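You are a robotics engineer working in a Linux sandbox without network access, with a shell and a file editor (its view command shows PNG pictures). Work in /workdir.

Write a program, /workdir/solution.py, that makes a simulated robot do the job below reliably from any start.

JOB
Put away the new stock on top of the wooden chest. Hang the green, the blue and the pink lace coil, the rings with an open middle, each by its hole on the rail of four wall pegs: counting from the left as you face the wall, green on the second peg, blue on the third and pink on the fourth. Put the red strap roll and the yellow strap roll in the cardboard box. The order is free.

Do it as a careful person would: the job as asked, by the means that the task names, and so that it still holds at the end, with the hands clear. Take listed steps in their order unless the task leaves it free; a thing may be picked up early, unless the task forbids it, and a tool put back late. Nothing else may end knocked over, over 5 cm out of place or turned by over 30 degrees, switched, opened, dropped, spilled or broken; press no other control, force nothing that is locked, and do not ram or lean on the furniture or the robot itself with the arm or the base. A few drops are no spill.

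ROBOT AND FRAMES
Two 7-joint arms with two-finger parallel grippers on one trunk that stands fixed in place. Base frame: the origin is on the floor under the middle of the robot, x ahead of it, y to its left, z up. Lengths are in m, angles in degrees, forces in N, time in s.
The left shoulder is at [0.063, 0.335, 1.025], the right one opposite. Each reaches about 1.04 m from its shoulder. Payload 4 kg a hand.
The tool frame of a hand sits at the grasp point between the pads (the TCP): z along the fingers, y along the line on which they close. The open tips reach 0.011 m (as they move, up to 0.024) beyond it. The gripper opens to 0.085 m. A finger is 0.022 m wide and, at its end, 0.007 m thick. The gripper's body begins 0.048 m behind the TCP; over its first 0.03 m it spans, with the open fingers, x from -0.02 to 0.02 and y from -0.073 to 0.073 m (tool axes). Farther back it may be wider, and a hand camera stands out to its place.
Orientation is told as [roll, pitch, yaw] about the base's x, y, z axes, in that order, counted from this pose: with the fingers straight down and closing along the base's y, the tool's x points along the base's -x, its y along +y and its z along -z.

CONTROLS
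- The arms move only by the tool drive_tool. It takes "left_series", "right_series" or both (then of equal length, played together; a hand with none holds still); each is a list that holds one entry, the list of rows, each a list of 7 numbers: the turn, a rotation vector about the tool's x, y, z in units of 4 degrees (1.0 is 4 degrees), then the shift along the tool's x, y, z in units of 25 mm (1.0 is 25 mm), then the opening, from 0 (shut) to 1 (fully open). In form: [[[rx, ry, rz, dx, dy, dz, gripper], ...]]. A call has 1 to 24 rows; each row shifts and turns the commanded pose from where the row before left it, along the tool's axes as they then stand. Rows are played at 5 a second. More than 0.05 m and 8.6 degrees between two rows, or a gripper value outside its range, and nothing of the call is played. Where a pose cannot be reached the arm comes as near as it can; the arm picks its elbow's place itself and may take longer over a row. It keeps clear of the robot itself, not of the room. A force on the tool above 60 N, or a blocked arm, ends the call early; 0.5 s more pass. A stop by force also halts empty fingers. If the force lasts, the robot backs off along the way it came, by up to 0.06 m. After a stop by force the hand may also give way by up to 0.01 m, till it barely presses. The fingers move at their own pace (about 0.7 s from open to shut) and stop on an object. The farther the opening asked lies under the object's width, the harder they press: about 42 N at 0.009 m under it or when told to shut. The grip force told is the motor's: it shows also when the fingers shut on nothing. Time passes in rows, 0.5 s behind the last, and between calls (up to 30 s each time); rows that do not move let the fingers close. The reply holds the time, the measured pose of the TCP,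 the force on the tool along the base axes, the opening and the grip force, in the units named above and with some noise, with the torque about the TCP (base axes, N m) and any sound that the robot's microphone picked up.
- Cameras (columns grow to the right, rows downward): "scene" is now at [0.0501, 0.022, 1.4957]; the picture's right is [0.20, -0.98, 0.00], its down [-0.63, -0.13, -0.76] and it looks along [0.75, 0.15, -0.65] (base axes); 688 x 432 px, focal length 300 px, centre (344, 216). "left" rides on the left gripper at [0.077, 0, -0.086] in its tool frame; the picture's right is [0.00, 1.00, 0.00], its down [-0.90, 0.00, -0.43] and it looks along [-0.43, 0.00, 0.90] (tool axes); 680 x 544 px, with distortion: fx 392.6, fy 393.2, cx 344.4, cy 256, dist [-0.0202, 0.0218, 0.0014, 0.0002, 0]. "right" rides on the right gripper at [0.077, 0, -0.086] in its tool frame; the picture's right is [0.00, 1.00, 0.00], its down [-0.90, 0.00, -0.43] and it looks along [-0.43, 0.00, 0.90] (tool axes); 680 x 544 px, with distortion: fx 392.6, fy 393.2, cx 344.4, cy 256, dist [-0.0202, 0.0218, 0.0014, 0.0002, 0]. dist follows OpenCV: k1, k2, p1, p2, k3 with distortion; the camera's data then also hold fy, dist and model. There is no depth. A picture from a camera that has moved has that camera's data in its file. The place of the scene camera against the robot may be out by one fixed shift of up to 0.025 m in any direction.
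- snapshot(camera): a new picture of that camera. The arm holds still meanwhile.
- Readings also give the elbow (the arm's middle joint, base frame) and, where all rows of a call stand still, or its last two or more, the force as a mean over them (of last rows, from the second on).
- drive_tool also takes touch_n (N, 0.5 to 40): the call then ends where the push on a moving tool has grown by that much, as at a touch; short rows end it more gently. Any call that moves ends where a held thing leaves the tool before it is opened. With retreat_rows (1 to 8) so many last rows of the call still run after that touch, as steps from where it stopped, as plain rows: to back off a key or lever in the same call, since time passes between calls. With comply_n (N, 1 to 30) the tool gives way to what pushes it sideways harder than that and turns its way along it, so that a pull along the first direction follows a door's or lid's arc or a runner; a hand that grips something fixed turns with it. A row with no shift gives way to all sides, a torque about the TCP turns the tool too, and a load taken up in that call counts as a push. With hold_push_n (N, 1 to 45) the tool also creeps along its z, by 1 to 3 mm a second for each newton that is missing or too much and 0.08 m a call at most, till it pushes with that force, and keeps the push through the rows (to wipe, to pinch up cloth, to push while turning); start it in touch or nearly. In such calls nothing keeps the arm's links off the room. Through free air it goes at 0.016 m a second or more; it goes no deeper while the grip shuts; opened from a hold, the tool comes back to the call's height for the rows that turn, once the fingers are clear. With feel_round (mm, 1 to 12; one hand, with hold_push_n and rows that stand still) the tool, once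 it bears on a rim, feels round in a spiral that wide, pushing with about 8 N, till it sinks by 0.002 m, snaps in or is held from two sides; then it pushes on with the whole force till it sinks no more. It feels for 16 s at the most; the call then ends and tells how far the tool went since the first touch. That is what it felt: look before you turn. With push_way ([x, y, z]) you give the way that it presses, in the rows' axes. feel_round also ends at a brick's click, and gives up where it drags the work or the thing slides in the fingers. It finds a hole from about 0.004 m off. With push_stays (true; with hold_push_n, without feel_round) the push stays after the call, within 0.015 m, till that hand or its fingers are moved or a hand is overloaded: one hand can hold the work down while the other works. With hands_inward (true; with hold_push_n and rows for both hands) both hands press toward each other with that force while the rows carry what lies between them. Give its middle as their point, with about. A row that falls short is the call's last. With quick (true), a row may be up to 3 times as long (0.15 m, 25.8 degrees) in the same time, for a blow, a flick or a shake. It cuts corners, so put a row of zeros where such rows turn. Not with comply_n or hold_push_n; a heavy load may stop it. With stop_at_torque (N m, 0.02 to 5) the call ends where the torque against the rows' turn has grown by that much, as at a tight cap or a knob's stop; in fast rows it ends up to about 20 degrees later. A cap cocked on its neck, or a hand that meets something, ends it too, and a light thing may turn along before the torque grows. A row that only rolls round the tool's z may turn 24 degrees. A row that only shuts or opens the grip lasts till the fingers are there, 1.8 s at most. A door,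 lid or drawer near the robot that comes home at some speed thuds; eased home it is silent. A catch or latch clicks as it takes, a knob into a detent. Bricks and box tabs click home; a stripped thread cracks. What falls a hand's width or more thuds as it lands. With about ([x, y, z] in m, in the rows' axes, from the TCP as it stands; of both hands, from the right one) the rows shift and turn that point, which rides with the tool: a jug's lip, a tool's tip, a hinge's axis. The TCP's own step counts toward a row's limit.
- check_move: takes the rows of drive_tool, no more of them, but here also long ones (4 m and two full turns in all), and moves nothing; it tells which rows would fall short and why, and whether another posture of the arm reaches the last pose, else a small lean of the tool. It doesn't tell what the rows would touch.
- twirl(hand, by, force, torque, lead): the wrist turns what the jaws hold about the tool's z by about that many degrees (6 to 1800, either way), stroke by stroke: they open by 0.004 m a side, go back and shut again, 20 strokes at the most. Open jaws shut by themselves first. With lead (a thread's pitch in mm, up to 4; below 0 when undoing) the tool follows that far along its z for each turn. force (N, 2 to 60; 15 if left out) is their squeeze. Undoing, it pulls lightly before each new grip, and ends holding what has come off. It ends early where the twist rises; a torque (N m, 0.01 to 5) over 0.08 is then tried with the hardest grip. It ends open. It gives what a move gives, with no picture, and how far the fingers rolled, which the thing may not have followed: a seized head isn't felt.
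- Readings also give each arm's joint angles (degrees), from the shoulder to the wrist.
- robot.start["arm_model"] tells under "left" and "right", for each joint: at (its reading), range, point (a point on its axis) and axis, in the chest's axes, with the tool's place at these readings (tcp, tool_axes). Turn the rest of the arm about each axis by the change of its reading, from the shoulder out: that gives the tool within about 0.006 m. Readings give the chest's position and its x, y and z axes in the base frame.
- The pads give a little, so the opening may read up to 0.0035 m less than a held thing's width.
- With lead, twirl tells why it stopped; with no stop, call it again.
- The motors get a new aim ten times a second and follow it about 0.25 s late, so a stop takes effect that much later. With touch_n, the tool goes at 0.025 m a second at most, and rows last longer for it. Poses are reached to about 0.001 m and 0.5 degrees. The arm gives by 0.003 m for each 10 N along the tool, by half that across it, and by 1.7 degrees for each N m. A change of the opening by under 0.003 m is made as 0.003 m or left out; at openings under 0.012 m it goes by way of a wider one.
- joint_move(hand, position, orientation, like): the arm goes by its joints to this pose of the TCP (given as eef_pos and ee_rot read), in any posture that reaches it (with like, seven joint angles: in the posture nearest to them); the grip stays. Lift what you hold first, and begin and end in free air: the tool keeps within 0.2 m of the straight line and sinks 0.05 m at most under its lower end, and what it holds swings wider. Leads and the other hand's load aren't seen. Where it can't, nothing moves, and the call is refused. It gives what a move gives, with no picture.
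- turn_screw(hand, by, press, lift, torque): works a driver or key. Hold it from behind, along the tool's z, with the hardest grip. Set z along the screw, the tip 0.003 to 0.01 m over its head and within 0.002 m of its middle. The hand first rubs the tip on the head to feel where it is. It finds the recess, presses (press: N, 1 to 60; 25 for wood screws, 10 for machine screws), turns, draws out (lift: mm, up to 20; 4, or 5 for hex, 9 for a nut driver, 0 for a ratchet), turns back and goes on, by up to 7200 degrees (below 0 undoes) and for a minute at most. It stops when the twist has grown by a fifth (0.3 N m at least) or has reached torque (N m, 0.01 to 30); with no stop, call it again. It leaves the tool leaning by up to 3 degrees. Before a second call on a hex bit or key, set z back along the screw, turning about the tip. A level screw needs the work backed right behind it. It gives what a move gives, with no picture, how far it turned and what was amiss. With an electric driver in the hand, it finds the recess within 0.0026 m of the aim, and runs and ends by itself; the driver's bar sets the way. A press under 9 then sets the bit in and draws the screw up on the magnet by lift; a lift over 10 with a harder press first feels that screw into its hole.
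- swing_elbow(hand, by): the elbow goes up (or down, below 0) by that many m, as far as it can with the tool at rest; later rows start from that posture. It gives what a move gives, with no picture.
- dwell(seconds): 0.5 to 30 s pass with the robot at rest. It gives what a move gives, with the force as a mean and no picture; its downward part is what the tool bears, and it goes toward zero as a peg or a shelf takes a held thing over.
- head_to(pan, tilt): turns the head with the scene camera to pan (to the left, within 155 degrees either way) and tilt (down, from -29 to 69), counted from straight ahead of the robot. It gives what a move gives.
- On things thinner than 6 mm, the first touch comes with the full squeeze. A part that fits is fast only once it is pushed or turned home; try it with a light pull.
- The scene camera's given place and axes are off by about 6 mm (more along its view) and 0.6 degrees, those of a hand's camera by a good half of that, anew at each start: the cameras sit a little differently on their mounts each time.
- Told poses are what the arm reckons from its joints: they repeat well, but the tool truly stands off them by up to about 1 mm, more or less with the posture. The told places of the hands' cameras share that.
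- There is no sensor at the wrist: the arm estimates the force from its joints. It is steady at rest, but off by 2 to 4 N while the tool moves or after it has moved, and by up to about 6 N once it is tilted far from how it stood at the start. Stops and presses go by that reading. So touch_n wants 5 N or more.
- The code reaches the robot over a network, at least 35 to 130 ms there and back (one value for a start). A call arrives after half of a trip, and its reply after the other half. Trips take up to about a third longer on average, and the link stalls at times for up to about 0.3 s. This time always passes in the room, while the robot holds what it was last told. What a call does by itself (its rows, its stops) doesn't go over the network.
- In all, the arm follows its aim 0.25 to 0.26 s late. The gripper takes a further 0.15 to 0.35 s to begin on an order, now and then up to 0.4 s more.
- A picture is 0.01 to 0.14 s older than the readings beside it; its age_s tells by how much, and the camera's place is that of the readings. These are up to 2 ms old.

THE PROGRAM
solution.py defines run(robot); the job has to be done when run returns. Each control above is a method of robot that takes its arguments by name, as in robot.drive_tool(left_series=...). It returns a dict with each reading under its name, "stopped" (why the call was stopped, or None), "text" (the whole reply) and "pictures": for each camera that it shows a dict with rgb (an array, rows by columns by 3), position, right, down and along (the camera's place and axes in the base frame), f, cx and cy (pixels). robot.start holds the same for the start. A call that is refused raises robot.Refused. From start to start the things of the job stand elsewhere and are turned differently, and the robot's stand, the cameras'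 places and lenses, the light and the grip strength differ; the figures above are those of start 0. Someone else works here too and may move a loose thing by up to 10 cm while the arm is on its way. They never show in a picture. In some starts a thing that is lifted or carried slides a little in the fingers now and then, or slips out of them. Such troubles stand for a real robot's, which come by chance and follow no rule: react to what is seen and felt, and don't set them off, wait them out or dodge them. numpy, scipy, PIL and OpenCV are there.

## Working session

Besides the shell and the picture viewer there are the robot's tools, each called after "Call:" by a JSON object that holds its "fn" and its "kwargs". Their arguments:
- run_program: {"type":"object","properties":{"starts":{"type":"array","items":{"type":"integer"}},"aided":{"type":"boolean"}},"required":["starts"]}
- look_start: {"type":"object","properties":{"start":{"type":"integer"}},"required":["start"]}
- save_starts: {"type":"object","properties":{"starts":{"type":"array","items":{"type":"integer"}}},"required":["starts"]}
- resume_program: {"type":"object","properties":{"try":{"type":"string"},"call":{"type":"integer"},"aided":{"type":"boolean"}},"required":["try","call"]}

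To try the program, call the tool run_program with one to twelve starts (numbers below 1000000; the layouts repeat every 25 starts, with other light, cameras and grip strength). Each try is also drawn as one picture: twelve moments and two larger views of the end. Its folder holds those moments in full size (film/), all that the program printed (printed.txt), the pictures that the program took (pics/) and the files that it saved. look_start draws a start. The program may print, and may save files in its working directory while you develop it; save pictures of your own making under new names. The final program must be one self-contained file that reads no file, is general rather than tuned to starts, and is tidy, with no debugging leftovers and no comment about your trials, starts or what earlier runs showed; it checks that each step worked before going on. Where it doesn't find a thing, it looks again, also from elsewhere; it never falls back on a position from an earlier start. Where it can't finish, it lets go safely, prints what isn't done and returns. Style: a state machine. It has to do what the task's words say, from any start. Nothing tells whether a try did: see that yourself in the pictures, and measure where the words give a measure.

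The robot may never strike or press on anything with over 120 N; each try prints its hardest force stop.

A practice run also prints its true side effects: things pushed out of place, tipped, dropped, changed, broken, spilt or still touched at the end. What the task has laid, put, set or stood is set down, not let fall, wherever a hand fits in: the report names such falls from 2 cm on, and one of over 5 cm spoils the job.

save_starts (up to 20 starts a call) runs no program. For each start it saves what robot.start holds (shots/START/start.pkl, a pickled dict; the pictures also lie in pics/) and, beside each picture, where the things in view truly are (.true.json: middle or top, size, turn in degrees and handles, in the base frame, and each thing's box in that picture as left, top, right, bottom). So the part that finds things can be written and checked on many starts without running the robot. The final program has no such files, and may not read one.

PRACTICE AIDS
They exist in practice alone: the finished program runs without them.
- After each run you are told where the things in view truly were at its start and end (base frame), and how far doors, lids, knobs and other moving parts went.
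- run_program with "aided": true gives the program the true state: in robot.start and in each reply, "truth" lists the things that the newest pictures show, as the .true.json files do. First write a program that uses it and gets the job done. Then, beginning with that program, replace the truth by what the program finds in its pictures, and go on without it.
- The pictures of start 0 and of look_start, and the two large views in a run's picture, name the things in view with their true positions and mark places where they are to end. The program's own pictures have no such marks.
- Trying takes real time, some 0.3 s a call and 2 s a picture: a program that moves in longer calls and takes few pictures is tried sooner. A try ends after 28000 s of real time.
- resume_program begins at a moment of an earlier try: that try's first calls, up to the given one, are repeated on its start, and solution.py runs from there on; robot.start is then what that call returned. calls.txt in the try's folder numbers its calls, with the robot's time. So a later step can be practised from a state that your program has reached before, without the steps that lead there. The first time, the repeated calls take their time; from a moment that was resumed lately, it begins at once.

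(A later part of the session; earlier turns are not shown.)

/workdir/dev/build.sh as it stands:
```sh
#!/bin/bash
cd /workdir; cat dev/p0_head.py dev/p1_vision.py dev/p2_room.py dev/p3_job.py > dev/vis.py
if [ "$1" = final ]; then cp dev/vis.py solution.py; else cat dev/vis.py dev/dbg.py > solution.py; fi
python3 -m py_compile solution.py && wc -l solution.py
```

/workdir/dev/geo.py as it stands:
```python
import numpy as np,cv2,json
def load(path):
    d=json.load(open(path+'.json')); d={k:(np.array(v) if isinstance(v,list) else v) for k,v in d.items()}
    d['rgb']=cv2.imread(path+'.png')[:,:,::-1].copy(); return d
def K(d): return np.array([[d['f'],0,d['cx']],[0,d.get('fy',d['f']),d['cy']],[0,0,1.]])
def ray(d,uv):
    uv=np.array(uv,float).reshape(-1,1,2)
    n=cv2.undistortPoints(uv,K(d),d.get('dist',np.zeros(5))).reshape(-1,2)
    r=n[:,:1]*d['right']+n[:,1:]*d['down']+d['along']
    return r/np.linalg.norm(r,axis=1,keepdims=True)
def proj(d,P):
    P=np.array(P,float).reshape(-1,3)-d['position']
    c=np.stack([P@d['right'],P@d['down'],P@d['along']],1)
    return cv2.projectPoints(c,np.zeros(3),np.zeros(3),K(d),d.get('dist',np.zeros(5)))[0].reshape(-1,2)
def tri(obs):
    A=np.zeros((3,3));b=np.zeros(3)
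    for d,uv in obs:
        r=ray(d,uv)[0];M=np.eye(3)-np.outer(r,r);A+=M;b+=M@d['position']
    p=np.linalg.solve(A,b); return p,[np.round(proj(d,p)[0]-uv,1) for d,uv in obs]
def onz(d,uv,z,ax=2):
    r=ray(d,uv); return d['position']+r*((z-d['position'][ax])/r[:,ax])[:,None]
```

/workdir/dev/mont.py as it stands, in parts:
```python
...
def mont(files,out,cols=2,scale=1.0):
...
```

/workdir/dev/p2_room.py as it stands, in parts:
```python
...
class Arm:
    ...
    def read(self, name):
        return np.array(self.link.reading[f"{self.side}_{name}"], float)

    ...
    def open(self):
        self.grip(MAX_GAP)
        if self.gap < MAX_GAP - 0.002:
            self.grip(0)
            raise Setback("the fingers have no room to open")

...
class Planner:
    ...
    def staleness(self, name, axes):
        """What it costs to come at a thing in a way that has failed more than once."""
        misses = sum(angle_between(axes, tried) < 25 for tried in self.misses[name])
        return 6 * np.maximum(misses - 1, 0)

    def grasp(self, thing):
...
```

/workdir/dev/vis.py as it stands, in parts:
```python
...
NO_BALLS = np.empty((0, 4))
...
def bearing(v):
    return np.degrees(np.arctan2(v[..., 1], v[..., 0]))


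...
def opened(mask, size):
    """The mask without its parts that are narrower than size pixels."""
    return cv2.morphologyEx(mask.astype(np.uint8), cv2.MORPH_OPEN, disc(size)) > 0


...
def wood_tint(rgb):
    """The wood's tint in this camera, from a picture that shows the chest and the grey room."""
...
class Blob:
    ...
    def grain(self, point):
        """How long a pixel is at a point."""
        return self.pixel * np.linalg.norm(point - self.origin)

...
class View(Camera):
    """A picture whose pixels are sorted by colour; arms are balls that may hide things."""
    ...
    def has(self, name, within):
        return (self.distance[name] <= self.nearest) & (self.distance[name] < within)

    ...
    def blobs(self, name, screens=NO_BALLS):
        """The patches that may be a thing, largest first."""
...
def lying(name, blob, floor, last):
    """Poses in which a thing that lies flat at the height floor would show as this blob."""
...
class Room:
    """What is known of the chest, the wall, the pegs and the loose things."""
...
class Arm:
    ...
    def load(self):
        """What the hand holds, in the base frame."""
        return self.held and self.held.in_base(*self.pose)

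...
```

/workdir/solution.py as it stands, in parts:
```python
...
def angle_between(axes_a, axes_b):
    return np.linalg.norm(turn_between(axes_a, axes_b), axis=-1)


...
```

```bash
cd /workdir && grep -E "^==|plan|SETBACK" runs/039_start208/log.txt | cut -c1-160 | head -70
```

```text
== FIND_CHEST None call 0
== FEEL_TOP None call 8
== SURVEY None call 16
== CHOOSE None call 18
== AIM blue call 18
      plan grasp cost 3.8 right [ 0.7482 -0.1508  0.8762] heading -10 tilt 10 pull None direct True (0.2s)
!! SETBACK AIM the blue one is not under the hand
== RECOVER blue call 20
== SURVEY blue call 22
== CHOOSE blue call 24
== AIM blue call 24
      plan grasp cost 3.7 right [ 0.7525 -0.1511  0.8762] heading 0 tilt 10 pull None direct True (0.2s)
!! SETBACK AIM the blue one is not under the hand
== RECOVER blue call 26
== SURVEY blue call 28
== CHOOSE blue call 30
== AIM blue call 30
      plan grasp cost 4.1 right [ 0.752  -0.1504  0.8762] heading 20 tilt 10 pull None direct True (0.2s)
!! SETBACK AIM the blue one is not under the hand
== RECOVER blue call 32
== SURVEY blue call 34
== CHOOSE blue call 36
== AIM pink call 36
      plan grasp cost 2.0 right [ 0.5126 -0.2038  0.8738] heading 20 tilt 0 pull None direct True (0.3s)
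      plan grasp cost 1.3 right [ 0.5133 -0.2035  0.8738] heading 25 tilt 0 pull None direct True (0.3s)
== GRASP pink call 40
== HANG pink call 44
      plan hanging cost 0.1  [ 0.8225 -0.28    1.1557] heading 0 tilt 82 pull None direct True (0.0s)
      plan hanging cost 0.0  [ 0.8214 -0.2807  1.156 ] heading 0 tilt 83 pull None direct True (0.0s)
== SURVEY pink call 52
== CHOOSE pink call 54
== AIM blue call 54
      plan grasp cost 4.9 right [ 0.7526 -0.1504  0.8762] heading 30 tilt 10 pull None direct True (0.4s)
!! SETBACK AIM the blue one is not under the hand
== RECOVER blue call 56
== SURVEY blue call 58
== CHOOSE blue call 60
== AIM blue call 60
      plan grasp cost 6.1 right [ 0.7523 -0.1504  0.8762] heading 45 tilt 10 pull None direct True (0.2s)
      plan grasp cost 4.7 right [ 0.7547 -0.1509  0.8774] heading -25 tilt 20 pull None direct True (0.2s)
!! SETBACK AIM the blue one is not under the hand
== RECOVER blue call 64
== SURVEY blue call 66
== CHOOSE blue call 68
== AIM blue call 68
      plan grasp cost 6.2 right [ 0.7522 -0.1504  0.8762] heading 45 tilt 10 pull None direct True (0.2s)
      plan grasp cost 5.4 right [ 0.7545 -0.1511  0.8774] heading -35 tilt 20 pull None direct True (0.3s)
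!! SETBACK AIM the blue one is not under the hand
== RECOVER blue call 72
== SURVEY blue call 74
== CHOOSE blue call 76
== AIM blue call 76
      plan grasp cost 6.1 right [ 0.7524 -0.1504  0.8762] heading 45 tilt 10 pull None direct True (0.2s)
      plan grasp cost 6.5 right [ 0.7544 -0.1515  0.8774] heading -50 tilt 20 pull None direct True (0.5s)
== GRASP blue call 80
== HANG blue call 84
      plan hanging cost 0.2  [ 0.8214 -0.12    1.1578] heading 0 tilt 102 pull None direct True (0.0s)
!! SETBACK HANG stopped in row 1 (right hand): the held thing left the tool; the commanded pose is now the measured one
== RECOVER blue call 85
== SURVEY blue call 87
== CHOOSE blue call 89
== AIM blue call 89
      plan grasp cost 8.1 right [ 0.7566 -0.1481  0.8774] heading -50 tilt 20 pull None direct True (0.3s)
      plan grasp cost 6.1 right [ 0.7583 -0.1452  0.8774] heading -50 tilt 20 pull None direct True (0.2s)
== GRASP blue call 93
== HANG blue call 97
      plan hanging cost 0.2  [ 0.8207 -0.12    1.1569] heading 0 tilt 102 pull None direct True (0.0s)
      plan hanging cost 0.2  [ 0.8203 -0.1202  1.1563] heading 0 tilt 101 pull None direct True (0.0s)
== SURVEY blue call 107
== CHOOSE blue call 109
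```

```bash
cd /workdir && python3 - <<'E'
def sub(path, old, new):
    s=open(path).read(); assert s.count(old)==1,(path,old,s.count(old)); open(path,'w').write(s.replace(old,new))
sub('dev/p2_room.py','''        """What it costs to come at a thing in a way that has failed more than once."""
        misses = sum(angle_between(axes, tried) < 25 for tried in self.misses[name])
        return 6 * np.maximum(misses - 1, 0)
''','''        """What it costs to come at a thing in a way that has failed; the first miss is free."""
        return 6 * sum(angle_between(axes, tried) < 25 for tried in self.misses[name][1:])
''')
E
dev/build.sh final && awk 'length>100' solution.py; grep -c "development only" solution.py
```

```text
1678 solution.py
0
```

Call:
{"fn": "run_program", "kwargs": {"starts": [212,213,214,215,216,217,218,219,220,221,222,223], "aided": false}}

```text
start 212: the program ran to its end; ended at 313 s after 139 calls; force stops 0; side effects: none; picture: runs/040_start212/film.png
truly, at the start (base frame, m): lace coil middle [0.554, 0.015, 0.871], turned 150.0 degrees; third coil peg top [0.885, -0.07, 1.162], turned -90.0 degrees; lace coil middle [0.544, 0.148, 0.871], turned 128.0 degrees; second coil peg top [0.885, 0.09, 1.162], turned -90.0 degrees; lace coil middle [0.591, -0.105, 0.871], turned 153.0 degrees; fourth coil peg top [0.885, -0.23, 1.162], turned -90.0 degrees; wide strap roll middle [0.7, 0.168, 0.869], turned 56.0 degrees; order box middle [0.759, 0.351, 0.885], turned -179.0 degrees; wide strap roll middle [0.8, 0.001, 0.869], turned 127.0 degrees
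truly, at the end (base frame, m): lace coil middle [0.881, -0.069, 1.145], turned 77.0 degrees; third coil peg top [0.885, -0.07, 1.162], turned -90.0 degrees; lace coil middle [0.882, 0.09, 1.145], turned 38.0 degrees; second coil peg top [0.885, 0.09, 1.162], turned -90.0 degrees; lace coil middle [0.886, -0.231, 1.144], turned 6.0 degrees; fourth coil peg top [0.885, -0.23, 1.162], turned -90.0 degrees; wide strap roll middle [0.732, 0.34, 0.873], turned 17.0 degrees; order box middle [0.759, 0.351, 0.885], turned -179.0 degrees; wide strap roll middle [0.82, 0.341, 0.873], turned 91.0 degrees; small spray bottle middle [0.05, -0.55, 0.872], turned 0.0 degrees
truly, parts that move: top stock chest drawer slides from 0 (shut) to 343 (open) mm: 0 at the start, 0 to 0 on the way, 0 at the end; second stock chest drawer slides from 0 (shut) to 343 (open) mm: 0 at the start, 0 to 0 on the way, 0 at the end
BOX: stopped in row 5 (left hand): the held thing left the tool; the commanded pose is now the measured one

start 213: the program ran to its end; ended at 319 s after 145 calls; force stops 0; side effects: none; picture: runs/040_start213/film.png
truly, at the start (base frame, m): lace coil middle [0.597, -0.063, 0.871], turned -131.0 degrees; third coil peg top [0.885, -0.07, 1.162], turned -90.0 degrees; lace coil middle [0.605, 0.106, 0.871], turned -100.0 degrees; second coil peg top [0.885, 0.09, 1.162], turned -90.0 degrees; lace coil middle [0.566, -0.243, 0.871], turned -35.0 degrees; fourth coil peg top [0.885, -0.23, 1.162], turned -90.0 degrees; wide strap roll middle [0.712, 0.027, 0.869], turned -98.0 degrees; order box middle [0.767, 0.279, 0.885], turned -24.0 degrees; wide strap roll middle [0.727, -0.316, 0.869], turned -39.0 degrees
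truly, at the end (base frame, m): lace coil middle [0.885, -0.07, 1.145], turned 19.0 degrees; third coil peg top [0.885, -0.07, 1.162], turned -90.0 degrees; lace coil middle [0.885, 0.09, 1.142], turned 29.0 degrees; second coil peg top [0.885, 0.09, 1.162], turned -90.0 degrees; lace coil middle [0.898, -0.23, 1.141], turned 117.0 degrees; fourth coil peg top [0.885, -0.23, 1.162], turned -90.0 degrees; wide strap roll middle [0.825, 0.266, 0.873], turned -72.0 degrees; order box middle [0.767, 0.279, 0.885], turned -24.0 degrees; wide strap roll middle [0.745, 0.301, 0.873], turned -14.0 degrees; small spray bottle middle [0.05, -0.55, 0.872], turned 0.0 degrees; narrow strap roll middle [0.693, -0.21, 0.866], turned 78.0 degrees
truly, parts that move: top stock chest drawer slides from 0 (shut) to 343 (open) mm: 0 at the start, 0 to 0 on the way, 0 at the end; second stock chest drawer slides from 0 (shut) to 343 (open) mm: 0 at the start, 0 to 0 on the way, 0 at the end; bench power switch turns from -14 (shut) to 14 (open) degrees: -14 at the start, -14 to -14 on the way, -14 at the end

start 214: the program ran to its end; ended at 400 s after 173 calls; force stops 0; side effects: none; picture: runs/040_start214/film.png
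truly, at the start (base frame, m): lace coil middle [0.628, -0.053, 0.871], turned -7.0 degrees; third coil peg top [0.935, -0.12, 1.162], turned -90.0 degrees; lace coil middle [0.629, 0.071, 0.871], turned -93.0 degrees; second coil peg top [0.935, 0.04, 1.162], turned -90.0 degrees; lace coil middle [0.588, -0.223, 0.871], turned -144.0 degrees; fourth coil peg top [0.935, -0.28, 1.162], turned -90.0 degrees; wide strap roll middle [0.956, 0.033, 0.869], turned -45.0 degrees; order box middle [0.86, 0.195, 0.885], turned 8.0 degrees; wide strap roll middle [0.957, -0.252, 0.869], turned -103.0 degrees
truly, at the end (base frame, m): lace coil middle [0.929, -0.12, 1.144], turned 134.0 degrees; third coil peg top [0.935, -0.12, 1.162], turned -90.0 degrees; lace coil middle [0.928, 0.04, 1.143], turned 32.0 degrees; second coil peg top [0.935, 0.04, 1.162], turned -90.0 degrees; lace coil middle [0.929, -0.281, 1.144], turned 44.0 degrees; fourth coil peg top [0.935, -0.28, 1.162], turned -90.0 degrees; wide strap roll middle [0.815, 0.179, 0.873], turned 2.0 degrees; order box middle [0.86, 0.195, 0.885], turned 8.0 degrees; wide strap roll middle [0.911, 0.19, 0.873], turned -152.0 degrees; small spray bottle middle [0.1, -0.6, 0.872], turned 0.0 degrees
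truly, parts that move: top stock chest drawer slides from 0 (shut) to 343 (open) mm: 0 at the start, 0 to 0 on the way, 0 at the end; second stock chest drawer slides from 0 (shut) to 343 (open) mm: 0 at the start, 0 to 0 on the way, 0 at the end; bench power switch turns from -14 (shut) to 14 (open) degrees: -14 at the start, -14 to -14 on the way, -14 at the end
HANG: stopped in row 8 (right hand): the held thing left the tool; the commanded pose is now the measured one

start 215: the program ran to its end; ended at 299 s after 129 calls; force stops 0; side effects: none; picture: runs/040_start215/film.png
truly, at the start (base frame, m): lace coil middle [0.514, -0.022, 0.871], turned -22.0 degrees; third coil peg top [0.835, -0.07, 1.162], turned -90.0 degrees; lace coil middle [0.52, 0.121, 0.871], turned 11.0 degrees; second coil peg top [0.835, 0.09, 1.162], turned -90.0 degrees; lace coil middle [0.5, -0.251, 0.871], turned 175.0 degrees; fourth coil peg top [0.835, -0.23, 1.162], turned -90.0 degrees; wide strap roll middle [0.816, 0.029, 0.869], turned -69.0 degrees; order box middle [0.734, 0.288, 0.885], turned -139.0 degrees; wide strap roll middle [0.655, -0.052, 0.869], turned -160.0 degrees
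truly, at the end (base frame, m): lace coil middle [0.832, -0.069, 1.143], turned 108.0 degrees; third coil peg top [0.835, -0.07, 1.162], turned -90.0 degrees; lace coil middle [0.83, 0.09, 1.143], turned 25.0 degrees; second coil peg top [0.835, 0.09, 1.162], turned -90.0 degrees; lace coil middle [0.831, -0.231, 1.144], turned 6.0 degrees; fourth coil peg top [0.835, -0.23, 1.162], turned -90.0 degrees; wide strap roll middle [0.713, 0.25, 0.873], turned -134.0 degrees; order box middle [0.734, 0.288, 0.885], turned -139.0 degrees; wide strap roll middle [0.781, 0.312, 0.873], turned -153.0 degrees; narrow strap roll middle [0.668, -0.21, 0.866], turned 78.0 degrees
truly, parts that move: top stock chest drawer slides from 0 (shut) to 343 (open) mm: 0 at the start, 0 to 0 on the way, 0 at the end; second stock chest drawer slides from 0 (shut) to 343 (open) mm: 0 at the start, 0 to 0 on the way, 0 at the end

start 216: the program ran to its end; ended at 292 s after 130 calls; force stops 0; side effects: none; picture: runs/040_start216/film.png
truly, at the start (base frame, m): lace coil middle [0.657, -0.03, 0.871], turned 178.0 degrees; third coil peg top [0.935, -0.07, 1.162], turned -90.0 degrees; lace coil middle [0.644, 0.1, 0.871], turned 168.0 degrees; second coil peg top [0.935, 0.09, 1.162], turned -90.0 degrees; lace coil middle [0.622, -0.18, 0.871], turned -87.0 degrees; fourth coil peg top [0.935, -0.23, 1.162], turned -90.0 degrees; wide strap roll middle [0.85, 0.099, 0.869], turned 70.0 degrees; order box middle [0.816, 0.29, 0.885], turned 97.0 degrees; wide strap roll middle [0.846, -0.092, 0.869], turned -125.0 degrees
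truly, at the end (base frame, m): lace coil middle [0.929, -0.07, 1.146], turned -54.0 degrees; third coil peg top [0.935, -0.07, 1.162], turned -90.0 degrees; lace coil middle [0.93, 0.089, 1.146], turned 107.0 degrees; second coil peg top [0.935, 0.09, 1.162], turned -90.0 degrees; lace coil middle [0.929, -0.231, 1.144], turned 9.0 degrees; fourth coil peg top [0.935, -0.23, 1.162], turned -90.0 degrees; wide strap roll middle [0.835, 0.243, 0.873], turned 72.0 degrees; order box middle [0.816, 0.29, 0.885], turned 98.0 degrees; wide strap roll middle [0.837, 0.332, 0.873], turned -57.0 degrees
truly, parts that move: top stock chest drawer slides from 0 (shut) to 343 (open) mm: 0 at the start, 0 to 0 on the way, 0 at the end; bench power switch turns from -14 (shut) to 14 (open) degrees: -14 at the start, -14 to -14 on the way, -14 at the end; second stock chest drawer slides from 0 (shut) to 343 (open) mm: 0 at the start, 0 to 0 on the way, 0 at the end

start 217: the program ran to its end; ended at 336 s after 144 calls; force stops 0; side effects: none; picture: runs/040_start217/film.png
truly, at the start (base frame, m): lace coil middle [0.612, -0.002, 0.871], turned -154.0 degrees; third coil peg top [0.885, -0.07, 1.162], turned -90.0 degrees; lace coil middle [0.585, 0.111, 0.871], turned -159.0 degrees; second coil peg top [0.885, 0.09, 1.162], turned -90.0 degrees; lace coil middle [0.61, -0.182, 0.871], turned -2.0 degrees; fourth coil peg top [0.885, -0.23, 1.162], turned -90.0 degrees; wide strap roll middle [0.834, -0.017, 0.869], turned 152.0 degrees; order box middle [0.768, 0.338, 0.885], turned 173.0 degrees; wide strap roll middle [0.851, -0.162, 0.869], turned 25.0 degrees
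truly, at the end (base frame, m): lace coil middle [0.881, -0.071, 1.145], turned -44.0 degrees; third coil peg top [0.885, -0.07, 1.162], turned -90.0 degrees; lace coil middle [0.88, 0.09, 1.145], turned 32.0 degrees; second coil peg top [0.885, 0.09, 1.162], turned -90.0 degrees; lace coil middle [0.881, -0.23, 1.144], turned 8.0 degrees; fourth coil peg top [0.885, -0.23, 1.162], turned -90.0 degrees; wide strap roll middle [0.741, 0.313, 0.873], turned -100.0 degrees; order box middle [0.768, 0.338, 0.885], turned 173.0 degrees; wide strap roll middle [0.821, 0.344, 0.873], turned 90.0 degrees; small spray bottle middle [0.05, -0.55, 0.872], turned 0.0 degrees
truly, parts that move: top stock chest drawer slides from 0 (shut) to 343 (open) mm: 0 at the start, 0 to 0 on the way, 0 at the end; second stock chest drawer slides from 0 (shut) to 343 (open) mm: 0 at the start, 0 to 0 on the way, 0 at the end

start 218: the program ran to its end; ended at 323 s after 142 calls; force stops 0; side effects: none; picture: runs/040_start218/film.png
truly, at the start (base frame, m): lace coil middle [0.532, -0.085, 0.871], turned -164.0 degrees; third coil peg top [0.835, -0.07, 1.162], turned -90.0 degrees; lace coil middle [0.512, 0.171, 0.871], turned -121.0 degrees; second coil peg top [0.835, 0.09, 1.162], turned -90.0 degrees; lace coil middle [0.487, -0.235, 0.871], turned -143.0 degrees; fourth coil peg top [0.835, -0.23, 1.162], turned -90.0 degrees; wide strap roll middle [0.851, 0.133, 0.869], turned -99.0 degrees; order box middle [0.74, 0.33, 0.885], turned 0.0 degrees; wide strap roll middle [0.816, -0.006, 0.869], turned -87.0 degrees
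truly, at the end (base frame, m): lace coil middle [0.833, -0.071, 1.145], turned -46.0 degrees; third coil peg top [0.835, -0.07, 1.162], turned -90.0 degrees; lace coil middle [0.83, 0.089, 1.147], turned -80.0 degrees; second coil peg top [0.835, 0.09, 1.162], turned -90.0 degrees; lace coil middle [0.832, -0.231, 1.144], turned 15.0 degrees; fourth coil peg top [0.835, -0.23, 1.162], turned -90.0 degrees; wide strap roll middle [0.71, 0.34, 0.873], turned -57.0 degrees; order box middle [0.74, 0.33, 0.885], turned 0.0 degrees; wide strap roll middle [0.791, 0.317, 0.873], turned -117.0 degrees
truly, parts that move: top stock chest drawer slides from 0 (shut) to 343 (open) mm: 0 at the start, 0 to 0 on the way, 0 at the end; second stock chest drawer slides from 0 (shut) to 343 (open) mm: 0 at the start, 0 to 0 on the way, 0 at the end
GRASP: the red one is not between the fingers as it should be

start 219: the program ran to its end; ended at 342 s after 155 calls; force stops 0; side effects: none; picture: runs/040_start219/film.png
truly, at the start (base frame, m): lace coil middle [0.602, -0.014, 0.871], turned 97.0 degrees; third coil peg top [0.935, -0.07, 1.162], turned -90.0 degrees; lace coil middle [0.611, 0.149, 0.871], turned 96.0 degrees; second coil peg top [0.935, 0.09, 1.162], turned -90.0 degrees; lace coil middle [0.623, -0.218, 0.871], turned -125.0 degrees; fourth coil peg top [0.935, -0.23, 1.162], turned -90.0 degrees; wide strap roll middle [0.756, 0.002, 0.869], turned 157.0 degrees; order box middle [0.717, 0.303, 0.885], turned -168.0 degrees; wide strap roll middle [0.923, -0.083, 0.869], turned -160.0 degrees
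truly, at the end (base frame, m): lace coil middle [0.93, -0.069, 1.144], turned 116.0 degrees; third coil peg top [0.935, -0.07, 1.162], turned -90.0 degrees; lace coil middle [0.931, 0.09, 1.145], turned 98.0 degrees; second coil peg top [0.935, 0.09, 1.162], turned -90.0 degrees; lace coil middle [0.932, -0.231, 1.144], turned -8.0 degrees; fourth coil peg top [0.935, -0.23, 1.162], turned -90.0 degrees; wide strap roll middle [0.682, 0.324, 0.873], turned -165.0 degrees; order box middle [0.717, 0.303, 0.885], turned -168.0 degrees; wide strap roll middle [0.768, 0.298, 0.873], turned -173.0 degrees; small spray bottle middle [0.1, -0.55, 0.872], turned 0.0 degrees
truly, parts that move: top stock chest drawer slides from 0 (shut) to 343 (open) mm: 0 at the start, 0 to 0 on the way, 0 at the end; second stock chest drawer slides from 0 (shut) to 343 (open) mm: 0 at the start, 0 to 0 on the way, 0 at the end
BOX: stopped in row 7 (left hand): the held thing left the tool; the commanded pose is now the measured one

start 220: the program ran to its end; ended at 323 s after 140 calls; force stops 0; side effects: none; picture: runs/040_start220/film.png
truly, at the start (base frame, m): lace coil middle [0.635, -0.105, 0.871], turned 85.0 degrees; third coil peg top [0.935, -0.07, 1.162], turned -90.0 degrees; lace coil middle [0.617, 0.09, 0.871], turned -61.0 degrees; second coil peg top [0.935, 0.09, 1.162], turned -90.0 degrees; lace coil middle [0.584, -0.291, 0.871], turned 175.0 degrees; fourth coil peg top [0.935, -0.23, 1.162], turned -90.0 degrees; wide strap roll middle [0.866, 0.06, 0.869], turned -157.0 degrees; order box middle [0.722, 0.251, 0.885], turned 168.0 degrees; wide strap roll middle [0.905, -0.107, 0.869], turned 76.0 degrees
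truly, at the end (base frame, m): lace coil middle [0.929, -0.069, 1.143], turned 77.0 degrees; third coil peg top [0.935, -0.07, 1.162], turned -90.0 degrees; lace coil middle [0.918, 0.09, 1.145], turned 23.0 degrees; second coil peg top [0.935, 0.09, 1.162], turned -90.0 degrees; lace coil middle [0.929, -0.231, 1.144], turned -4.0 degrees; fourth coil peg top [0.935, -0.23, 1.162], turned -90.0 degrees; wide strap roll middle [0.766, 0.227, 0.873], turned 167.0 degrees; order box middle [0.722, 0.251, 0.885], turned 168.0 degrees; wide strap roll middle [0.683, 0.273, 0.873], turned -154.0 degrees; small spray bottle middle [0.1, -0.55, 0.872], turned 0.0 degrees
truly, parts that move: top stock chest drawer slides from 0 (shut) to 343 (open) mm: 0 at the start, 0 to 0 on the way, 0 at the end; second stock chest drawer slides from 0 (shut) to 343 (open) mm: 0 at the start, 0 to 0 on the way, 0 at the end

start 221: the program ran to its end; ended at 366 s after 158 calls; force stops 0; side effects: none; picture: runs/040_start221/film.png
truly, at the start (base frame, m): lace coil middle [0.592, -0.057, 0.871], turned -84.0 degrees; third coil peg top [0.885, -0.07, 1.162], turned -90.0 degrees; lace coil middle [0.541, 0.101, 0.871], turned -90.0 degrees; second coil peg top [0.885, 0.09, 1.162], turned -90.0 degrees; lace coil middle [0.589, -0.285, 0.871], turned 30.0 degrees; fourth coil peg top [0.885, -0.23, 1.162], turned -90.0 degrees; wide strap roll middle [0.682, 0.059, 0.869], turned -37.0 degrees; order box middle [0.668, 0.251, 0.885], turned -6.0 degrees; wide strap roll middle [0.796, -0.101, 0.869], turned 125.0 degrees
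truly, at the end (base frame, m): lace coil middle [0.884, -0.07, 1.145], turned -48.0 degrees; third coil peg top [0.885, -0.07, 1.162], turned -90.0 degrees; lace coil middle [0.876, 0.09, 1.144], turned 23.0 degrees; second coil peg top [0.885, 0.09, 1.162], turned -90.0 degrees; lace coil middle [0.883, -0.23, 1.143], turned 20.0 degrees; fourth coil peg top [0.885, -0.23, 1.162], turned -90.0 degrees; wide strap roll middle [0.62, 0.257, 0.873], turned -13.0 degrees; order box middle [0.668, 0.251, 0.885], turned -6.0 degrees; wide strap roll middle [0.709, 0.244, 0.873], turned 144.0 degrees; small spray bottle middle [0.05, -0.55, 0.872], turned 0.0 degrees
truly, parts that move: top stock chest drawer slides from 0 (shut) to 343 (open) mm: 0 at the start, 0 to 0 on the way, 0 at the end; second stock chest drawer slides from 0 (shut) to 343 (open) mm: 0 at the start, 0 to 0 on the way, 0 at the end
BOX: the box doesn't stand still

start 222: the program ran to its end; ended at 334 s after 142 calls; force stops 0; side effects: none; picture: runs/040_start222/film.png
truly, at the start (base frame, m): lace coil middle [0.577, -0.01, 0.871], turned -152.0 degrees; third coil peg top [0.885, -0.07, 1.162], turned -90.0 degrees; lace coil middle [0.531, 0.101, 0.871], turned -90.0 degrees; second coil peg top [0.885, 0.09, 1.162], turned -90.0 degrees; lace coil middle [0.585, -0.159, 0.871], turned -174.0 degrees; fourth coil peg top [0.885, -0.23, 1.162], turned -90.0 degrees; wide strap roll middle [0.883, 0.117, 0.869], turned -29.0 degrees; order box middle [0.672, 0.246, 0.885], turned 85.0 degrees; wide strap roll middle [0.792, -0.169, 0.869], turned -164.0 degrees
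truly, at the end (base frame, m): lace coil middle [0.88, -0.07, 1.146], turned -15.0 degrees; third coil peg top [0.885, -0.07, 1.162], turned -90.0 degrees; lace coil middle [0.877, 0.09, 1.143], turned 18.0 degrees; second coil peg top [0.885, 0.09, 1.162], turned -90.0 degrees; lace coil middle [0.885, -0.231, 1.144], turned 26.0 degrees; fourth coil peg top [0.885, -0.23, 1.162], turned -90.0 degrees; wide strap roll middle [0.683, 0.206, 0.873], turned -40.0 degrees; order box middle [0.672, 0.246, 0.885], turned 85.0 degrees; wide strap roll middle [0.69, 0.296, 0.873], turned -75.0 degrees; small spray bottle middle [0.05, -0.55, 0.872], turned 0.0 degrees; narrow strap roll middle [0.691, -0.21, 0.866], turned 78.0 degrees
truly, parts that move: top stock chest drawer slides from 0 (shut) to 343 (open) mm: 0 at the start, 0 to 0 on the way, 0 at the end; second stock chest drawer slides from 0 (shut) to 343 (open) mm: 0 at the start, 0 to 0 on the way, 0 at the end

start 223: the program ran to its end; ended at 319 s after 139 calls; force stops 0; side effects: none; picture: runs/040_start223/film.png
truly, at the start (base frame, m): lace coil middle [0.53, -0.036, 0.871], turned 115.0 degrees; third coil peg top [0.835, -0.07, 1.162], turned -90.0 degrees; lace coil middle [0.524, 0.207, 0.871], turned -35.0 degrees; second coil peg top [0.835, 0.09, 1.162], turned -90.0 degrees; lace coil middle [0.539, -0.203, 0.871], turned 105.0 degrees; fourth coil peg top [0.835, -0.23, 1.162], turned -90.0 degrees; wide strap roll middle [0.668, 0.113, 0.869], turned 156.0 degrees; order box middle [0.762, 0.329, 0.885], turned -13.0 degrees; wide strap roll middle [0.663, -0.005, 0.869], turned 29.0 degrees
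truly, at the end (base frame, m): lace coil middle [0.828, -0.07, 1.146], turned -70.0 degrees; third coil peg top [0.835, -0.07, 1.162], turned -90.0 degrees; lace coil middle [0.823, 0.09, 1.144], turned 26.0 degrees; second coil peg top [0.835, 0.09, 1.162], turned -90.0 degrees; lace coil middle [0.83, -0.231, 1.144], turned 4.0 degrees; fourth coil peg top [0.835, -0.23, 1.162], turned -90.0 degrees; wide strap roll middle [0.735, 0.349, 0.873], turned -168.0 degrees; order box middle [0.762, 0.329, 0.885], turned -13.0 degrees; wide strap roll middle [0.808, 0.305, 0.873], turned -4.0 degrees
truly, parts that move: top stock chest drawer slides from 0 (shut) to 343 (open) mm: 0 at the start, 0 to 0 on the way, 0 at the end; second stock chest drawer slides from 0 (shut) to 343 (open) mm: 0 at the start, 0 to 0 on the way, 0 at the end
GRASP: the fingers met something on the way down
```

View /workdir/runs/040_start221/film.png

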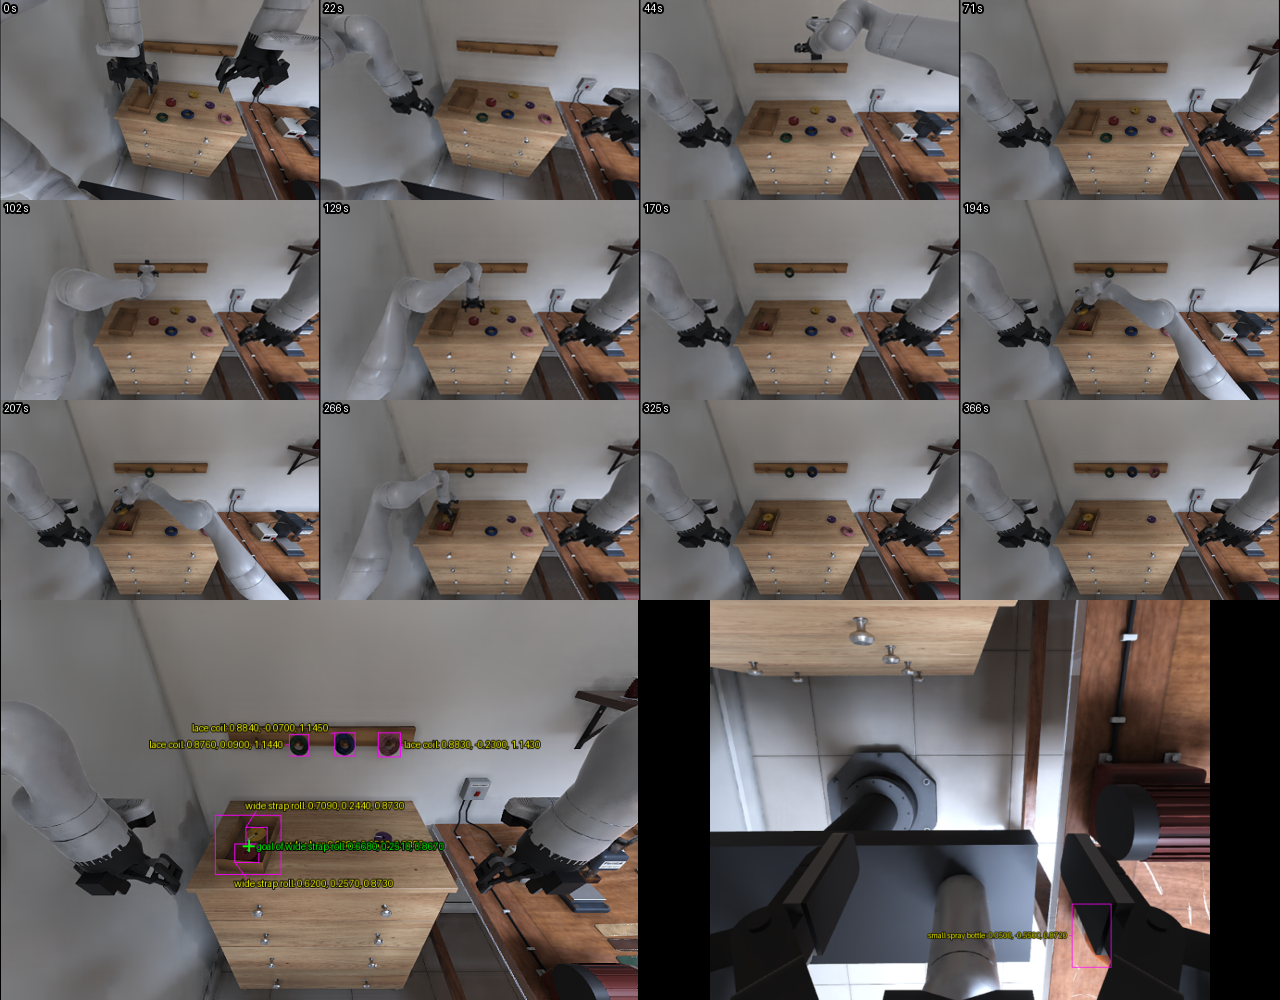

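```bash
cd /workdir; for s in 221 223; do ls runs/040_start$s/pics | grep png | tr '\n' ' '; echo; echo; done; cat dev/mont.py
```

```text
000_left.png 000_right.png 000_scene.png 004_left.png 010_right.png 014_scene.png 017_left.png 019_left.png 023_right.png 026_right.png 030_right.png 041_scene.png 044_left.png 046_left.png 049_left.png 055_left.png 058_left.png 066_scene.png 069_left.png 071_left.png 074_left.png 079_left.png 081_left.png 088_left.png 091_scene.png 093_right.png 096_right.png 098_right.png 103_right.png 104_scene.png 106_right.png 107_scene.png 109_right.png 110_scene.png 112_right.png 113_scene.png 115_right.png 116_scene.png 119_right.png 128_scene.png 130_left.png 132_left.png 135_left.png 139_left.png 146_left.png 148_scene.png 150_right.png 152_right.png 154_right.png 159_right.png 161_right.png 170_scene.png 172_right.png 174_right.png 176_right.png 181_right.png 183_right.png 190_scene.png 

000_left.png 000_right.png 000_scene.png 004_left.png 010_right.png 014_scene.png 017_left.png 019_left.png 023_right.png 026_right.png 030_right.png 041_scene.png 044_left.png 046_left.png 049_left.png 054_left.png 061_left.png 064_scene.png 067_left.png 069_left.png 077_scene.png 079_left.png 082_left.png 084_left.png 095_left.png 102_left.png 105_scene.png 107_left.png 109_left.png 112_left.png 117_left.png 120_left.png 128_scene.png 130_right.png 132_right.png 134_right.png 141_right.png 143_right.png 150_scene.png 152_right.png 154_right.png 156_right.png 162_right.png 164_right.png 171_scene.png 

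import sys,cv2,numpy as np,os
def mont(files,out,cols=2,scale=1.0):
    ims=[]
    for f in files:
        im=cv2.imread(f) if isinstance(f,str) else f
        if scale!=1: im=cv2.resize(im,None,fx=scale,fy=scale,interpolation=cv2.INTER_AREA)
        if isinstance(f,str): cv2.putText(im,os.path.basename(f)[:-4],(5,15),0,0.5,(0,255,255),1)
        ims.append(im)
    H=max(i.shape[0] for i in ims); W=max(i.shape[1] for i in ims)
    ims=[cv2.copyMakeBorder(i,0,H-i.shape[0],0,W-i.shape[1],0) for i in ims]
    while len(ims)%cols: ims.append(np.zeros_like(ims[0]))
    cv2.imwrite(out,np.vstack([np.hstack(ims[i:i+cols]) for i in range(0,len(ims),cols)]))
if __name__=='__main__':
    mont(sys.argv[4:],sys.argv[1],int(sys.argv[2]),float(sys.argv[3]))
```

```bash
cd /workdir && p=runs/040_start221/pics; python3 dev/mont.py /tmp/m.png 3 0.7 $p/041_scene.png $p/103_right.png $p/104_scene.png $p/106_right.png $p/107_scene.png $p/109_right.png $p/110_scene.png $p/115_right.png $p/139_left.png; p=runs/040_start223/pics; python3 dev/mont.py /tmp/m2.png 3 0.7 $p/064_scene.png $p/067_left.png $p/069_left.png $p/077_scene.png $p/079_left.png $p/082_left.png; sed -n 58,70p runs/040_start223/calls.txt
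```

```text
58 135.0 s snapshot
59 141.9 s drive_tool
60 142.0 s snapshot
61 144.9 s drive_tool
62 144.9 s snapshot
63 149.7 s drive_tool
64 149.7 s snapshot
65 152.0 s drive_tool
66 153.7 s drive_tool
67 156.3 s drive_tool
68 158.2 s joint_move
69 160.1 s drive_tool
70 161.9 s joint_move
```

View /tmp/m.png

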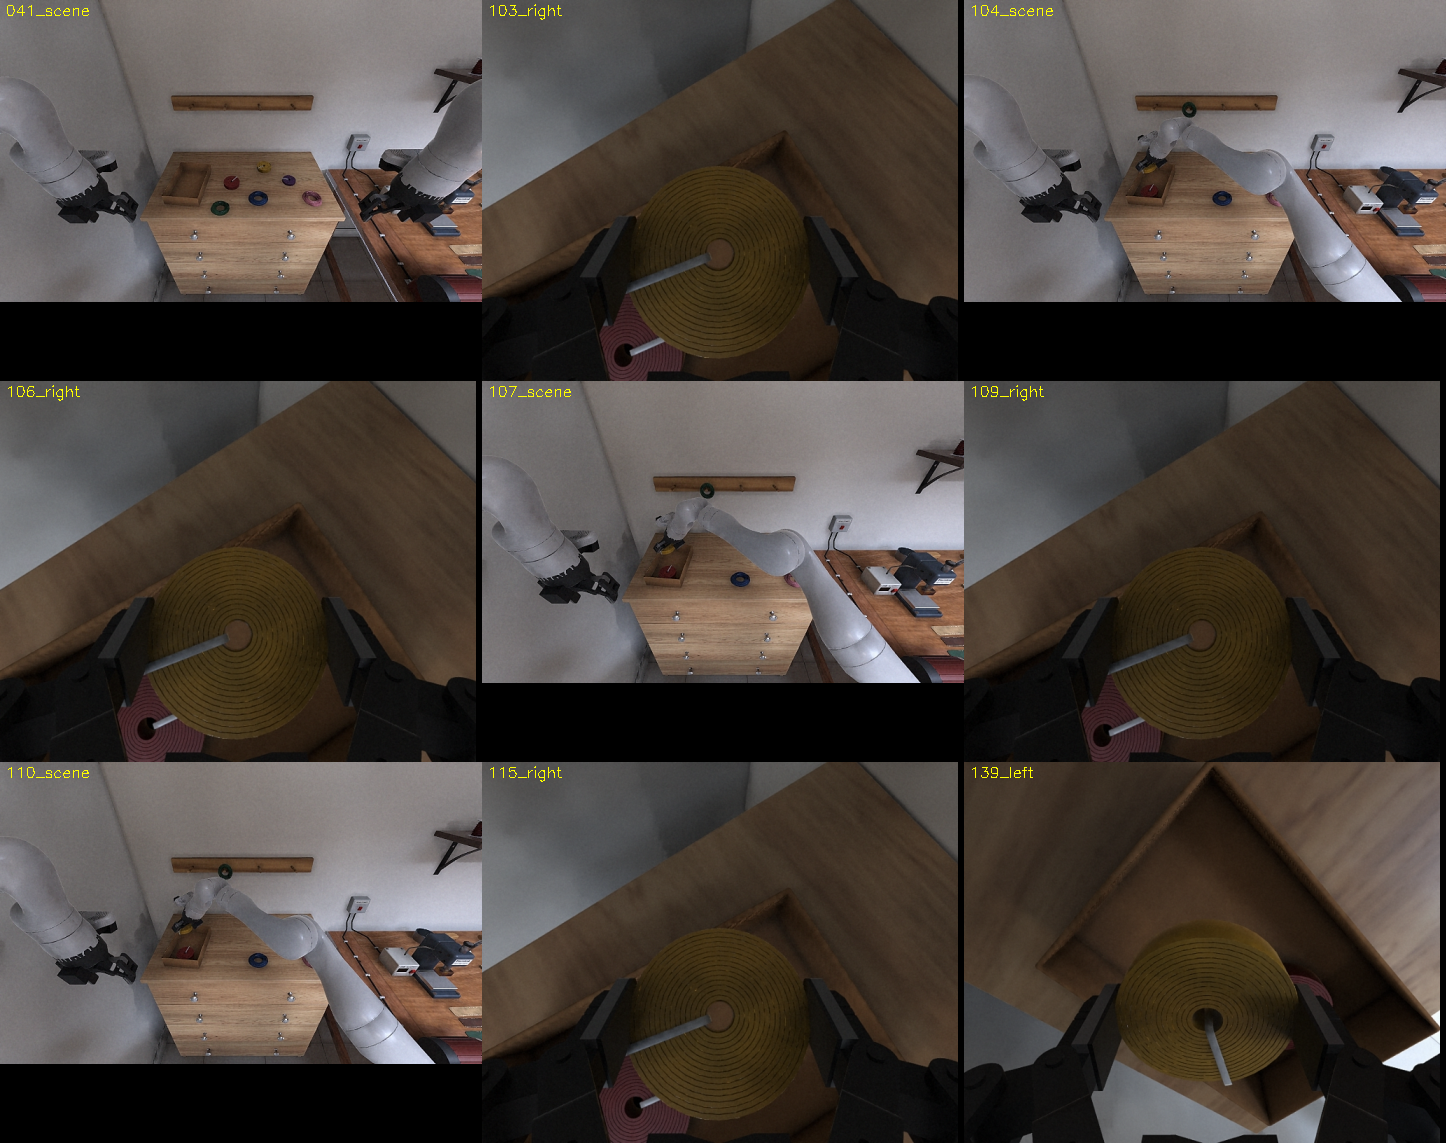

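View /tmp/m2.png

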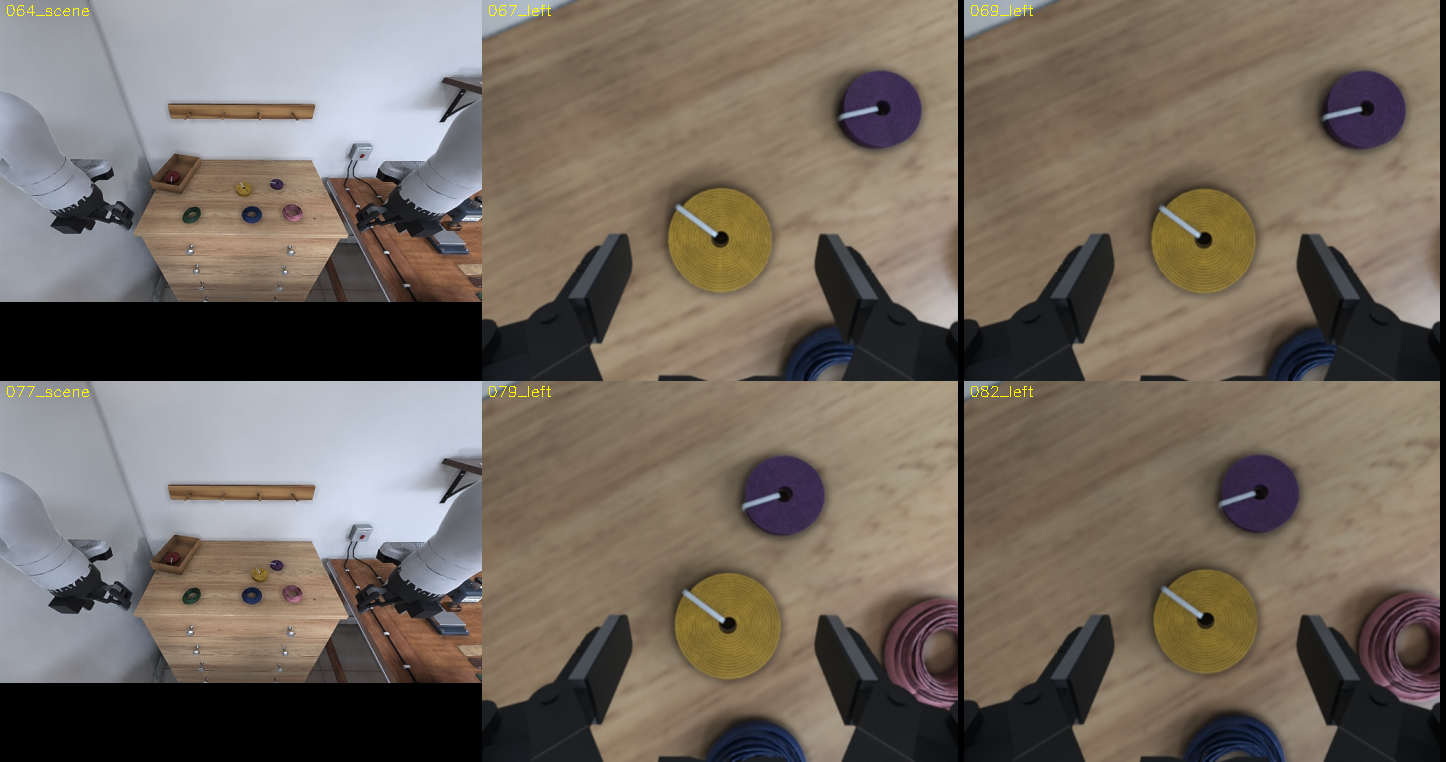

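```bash
cd /workdir && cat > dev/t_221.py <<'E'
import sys; sys.path.insert(0,'/workdir/dev')
import geo, numpy as np, cv2
from vis import *
np.set_printoptions(precision=4,suppress=True)
d='/workdir/runs/040_start221/pics/'
wood=wood_tint(geo.load(d+'014_scene')['rgb']); print(wood)
room=Room(np.array([0.95,0.01,1.15]),0.86)
ims=[]
for f in ('014_scene','041_scene','066_scene','091_scene','104_scene','128_scene'):
    pic=geo.load(d+f); v=View(pic,np.zeros(3),wood,NO_BALLS)
    for b in v.blobs('box')[:2]:
        ps=lying('box',b,0.86,None)
        print(f,'area',b.area,'whole %.2f'%b.whole,len(b.outline),[(p.centre[:2],round(bearing(p.axes[:,0])%180),round(p.misfit,4)) for p in ps][:2], 'limit',0.0008+b.grain(np.array([0.668,0.251,0.885])))
    im=pic['rgb'][...,::-1].copy(); m=opened(v.has('box',0.12),5); im2=im.copy(); im2[m]=(255,0,255)
    ims+= [cv2.resize(x[205:305,215:325],None,fx=3,fy=3,interpolation=cv2.INTER_NEAREST) for x in (im,im2)]
from mont import mont; mont(ims,'/tmp/m.png',4)
E
python3 dev/t_221.py
```

```text
[0.2007 0.1899]
014_scene area 7032 whole 0.10 14 [(array([ 0.4473, -0.6257]), 171, np.float64(0.0033))] limit 0.004135246224319281
014_scene area 3964 whole 0.98 141 [(array([ 1.703 , -0.0117]), 180, np.float64(0.0054)), (array([ 1.6876, -0.0165]), 66, np.float64(0.0063))] limit 0.004135246224319281
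041_scene area 7133 whole 0.11 15 [(array([ 0.4358, -0.652 ]), 15, np.float64(0.0031)), (array([ 0.4556, -0.653 ]), 45, np.float64(0.003))] limit 0.004135246224319281
041_scene area 3954 whole 0.99 143 [(array([ 1.6944, -0.0052]), 180, np.float64(0.0053)), (array([ 1.6804, -0.0137]), 68, np.float64(0.0063))] limit 0.004135246224319281
066_scene area 7209 whole 0.10 14 [(array([ 0.4233, -0.612 ]), 14, np.float64(0.0022)), (array([ 0.4149, -0.5975]), 82, np.float64(0.0026))] limit 0.004135494274842897
066_scene area 3759 whole 0.94 135 [(array([ 1.6994, -0.0292]), 17, np.float64(0.0059)), (array([ 1.6893, -0.0351]), 52, np.float64(0.0063))] limit 0.004135494274842897
091_scene area 6922 whole 0.10 13 [(array([ 0.4313, -0.6318]), 11, np.float64(0.0027)), (array([ 0.4317, -0.6336]), 11, np.float64(0.0027))] limit 0.004135494274842897
091_scene area 3745 whole 0.94 135 [(array([ 1.6979, -0.0141]), 19, np.float64(0.0059)), (array([ 1.6921, -0.0197]), 55, np.float64(0.0062))] limit 0.004135494274842897
104_scene area 8629 whole 0.12 21 [(array([ 0.4934, -0.5912]), 3, np.float64(0.0041))] limit 0.004135246224319281
104_scene area 3745 whole 0.94 136 [(array([ 1.6955, -0.0216]), 24, np.float64(0.006)), (array([ 1.6901, -0.0323]), 52, np.float64(0.0062))] limit 0.004135246224319281
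128_scene area 7055 whole 0.05 7 [] limit 0.004135246224319281
128_scene area 3743 whole 0.94 136 [(array([ 1.6958, -0.0215]), 25, np.float64(0.006)), (array([ 1.6912, -0.0292]), 54, np.float64(0.0063))] limit 0.004135246224319281
```

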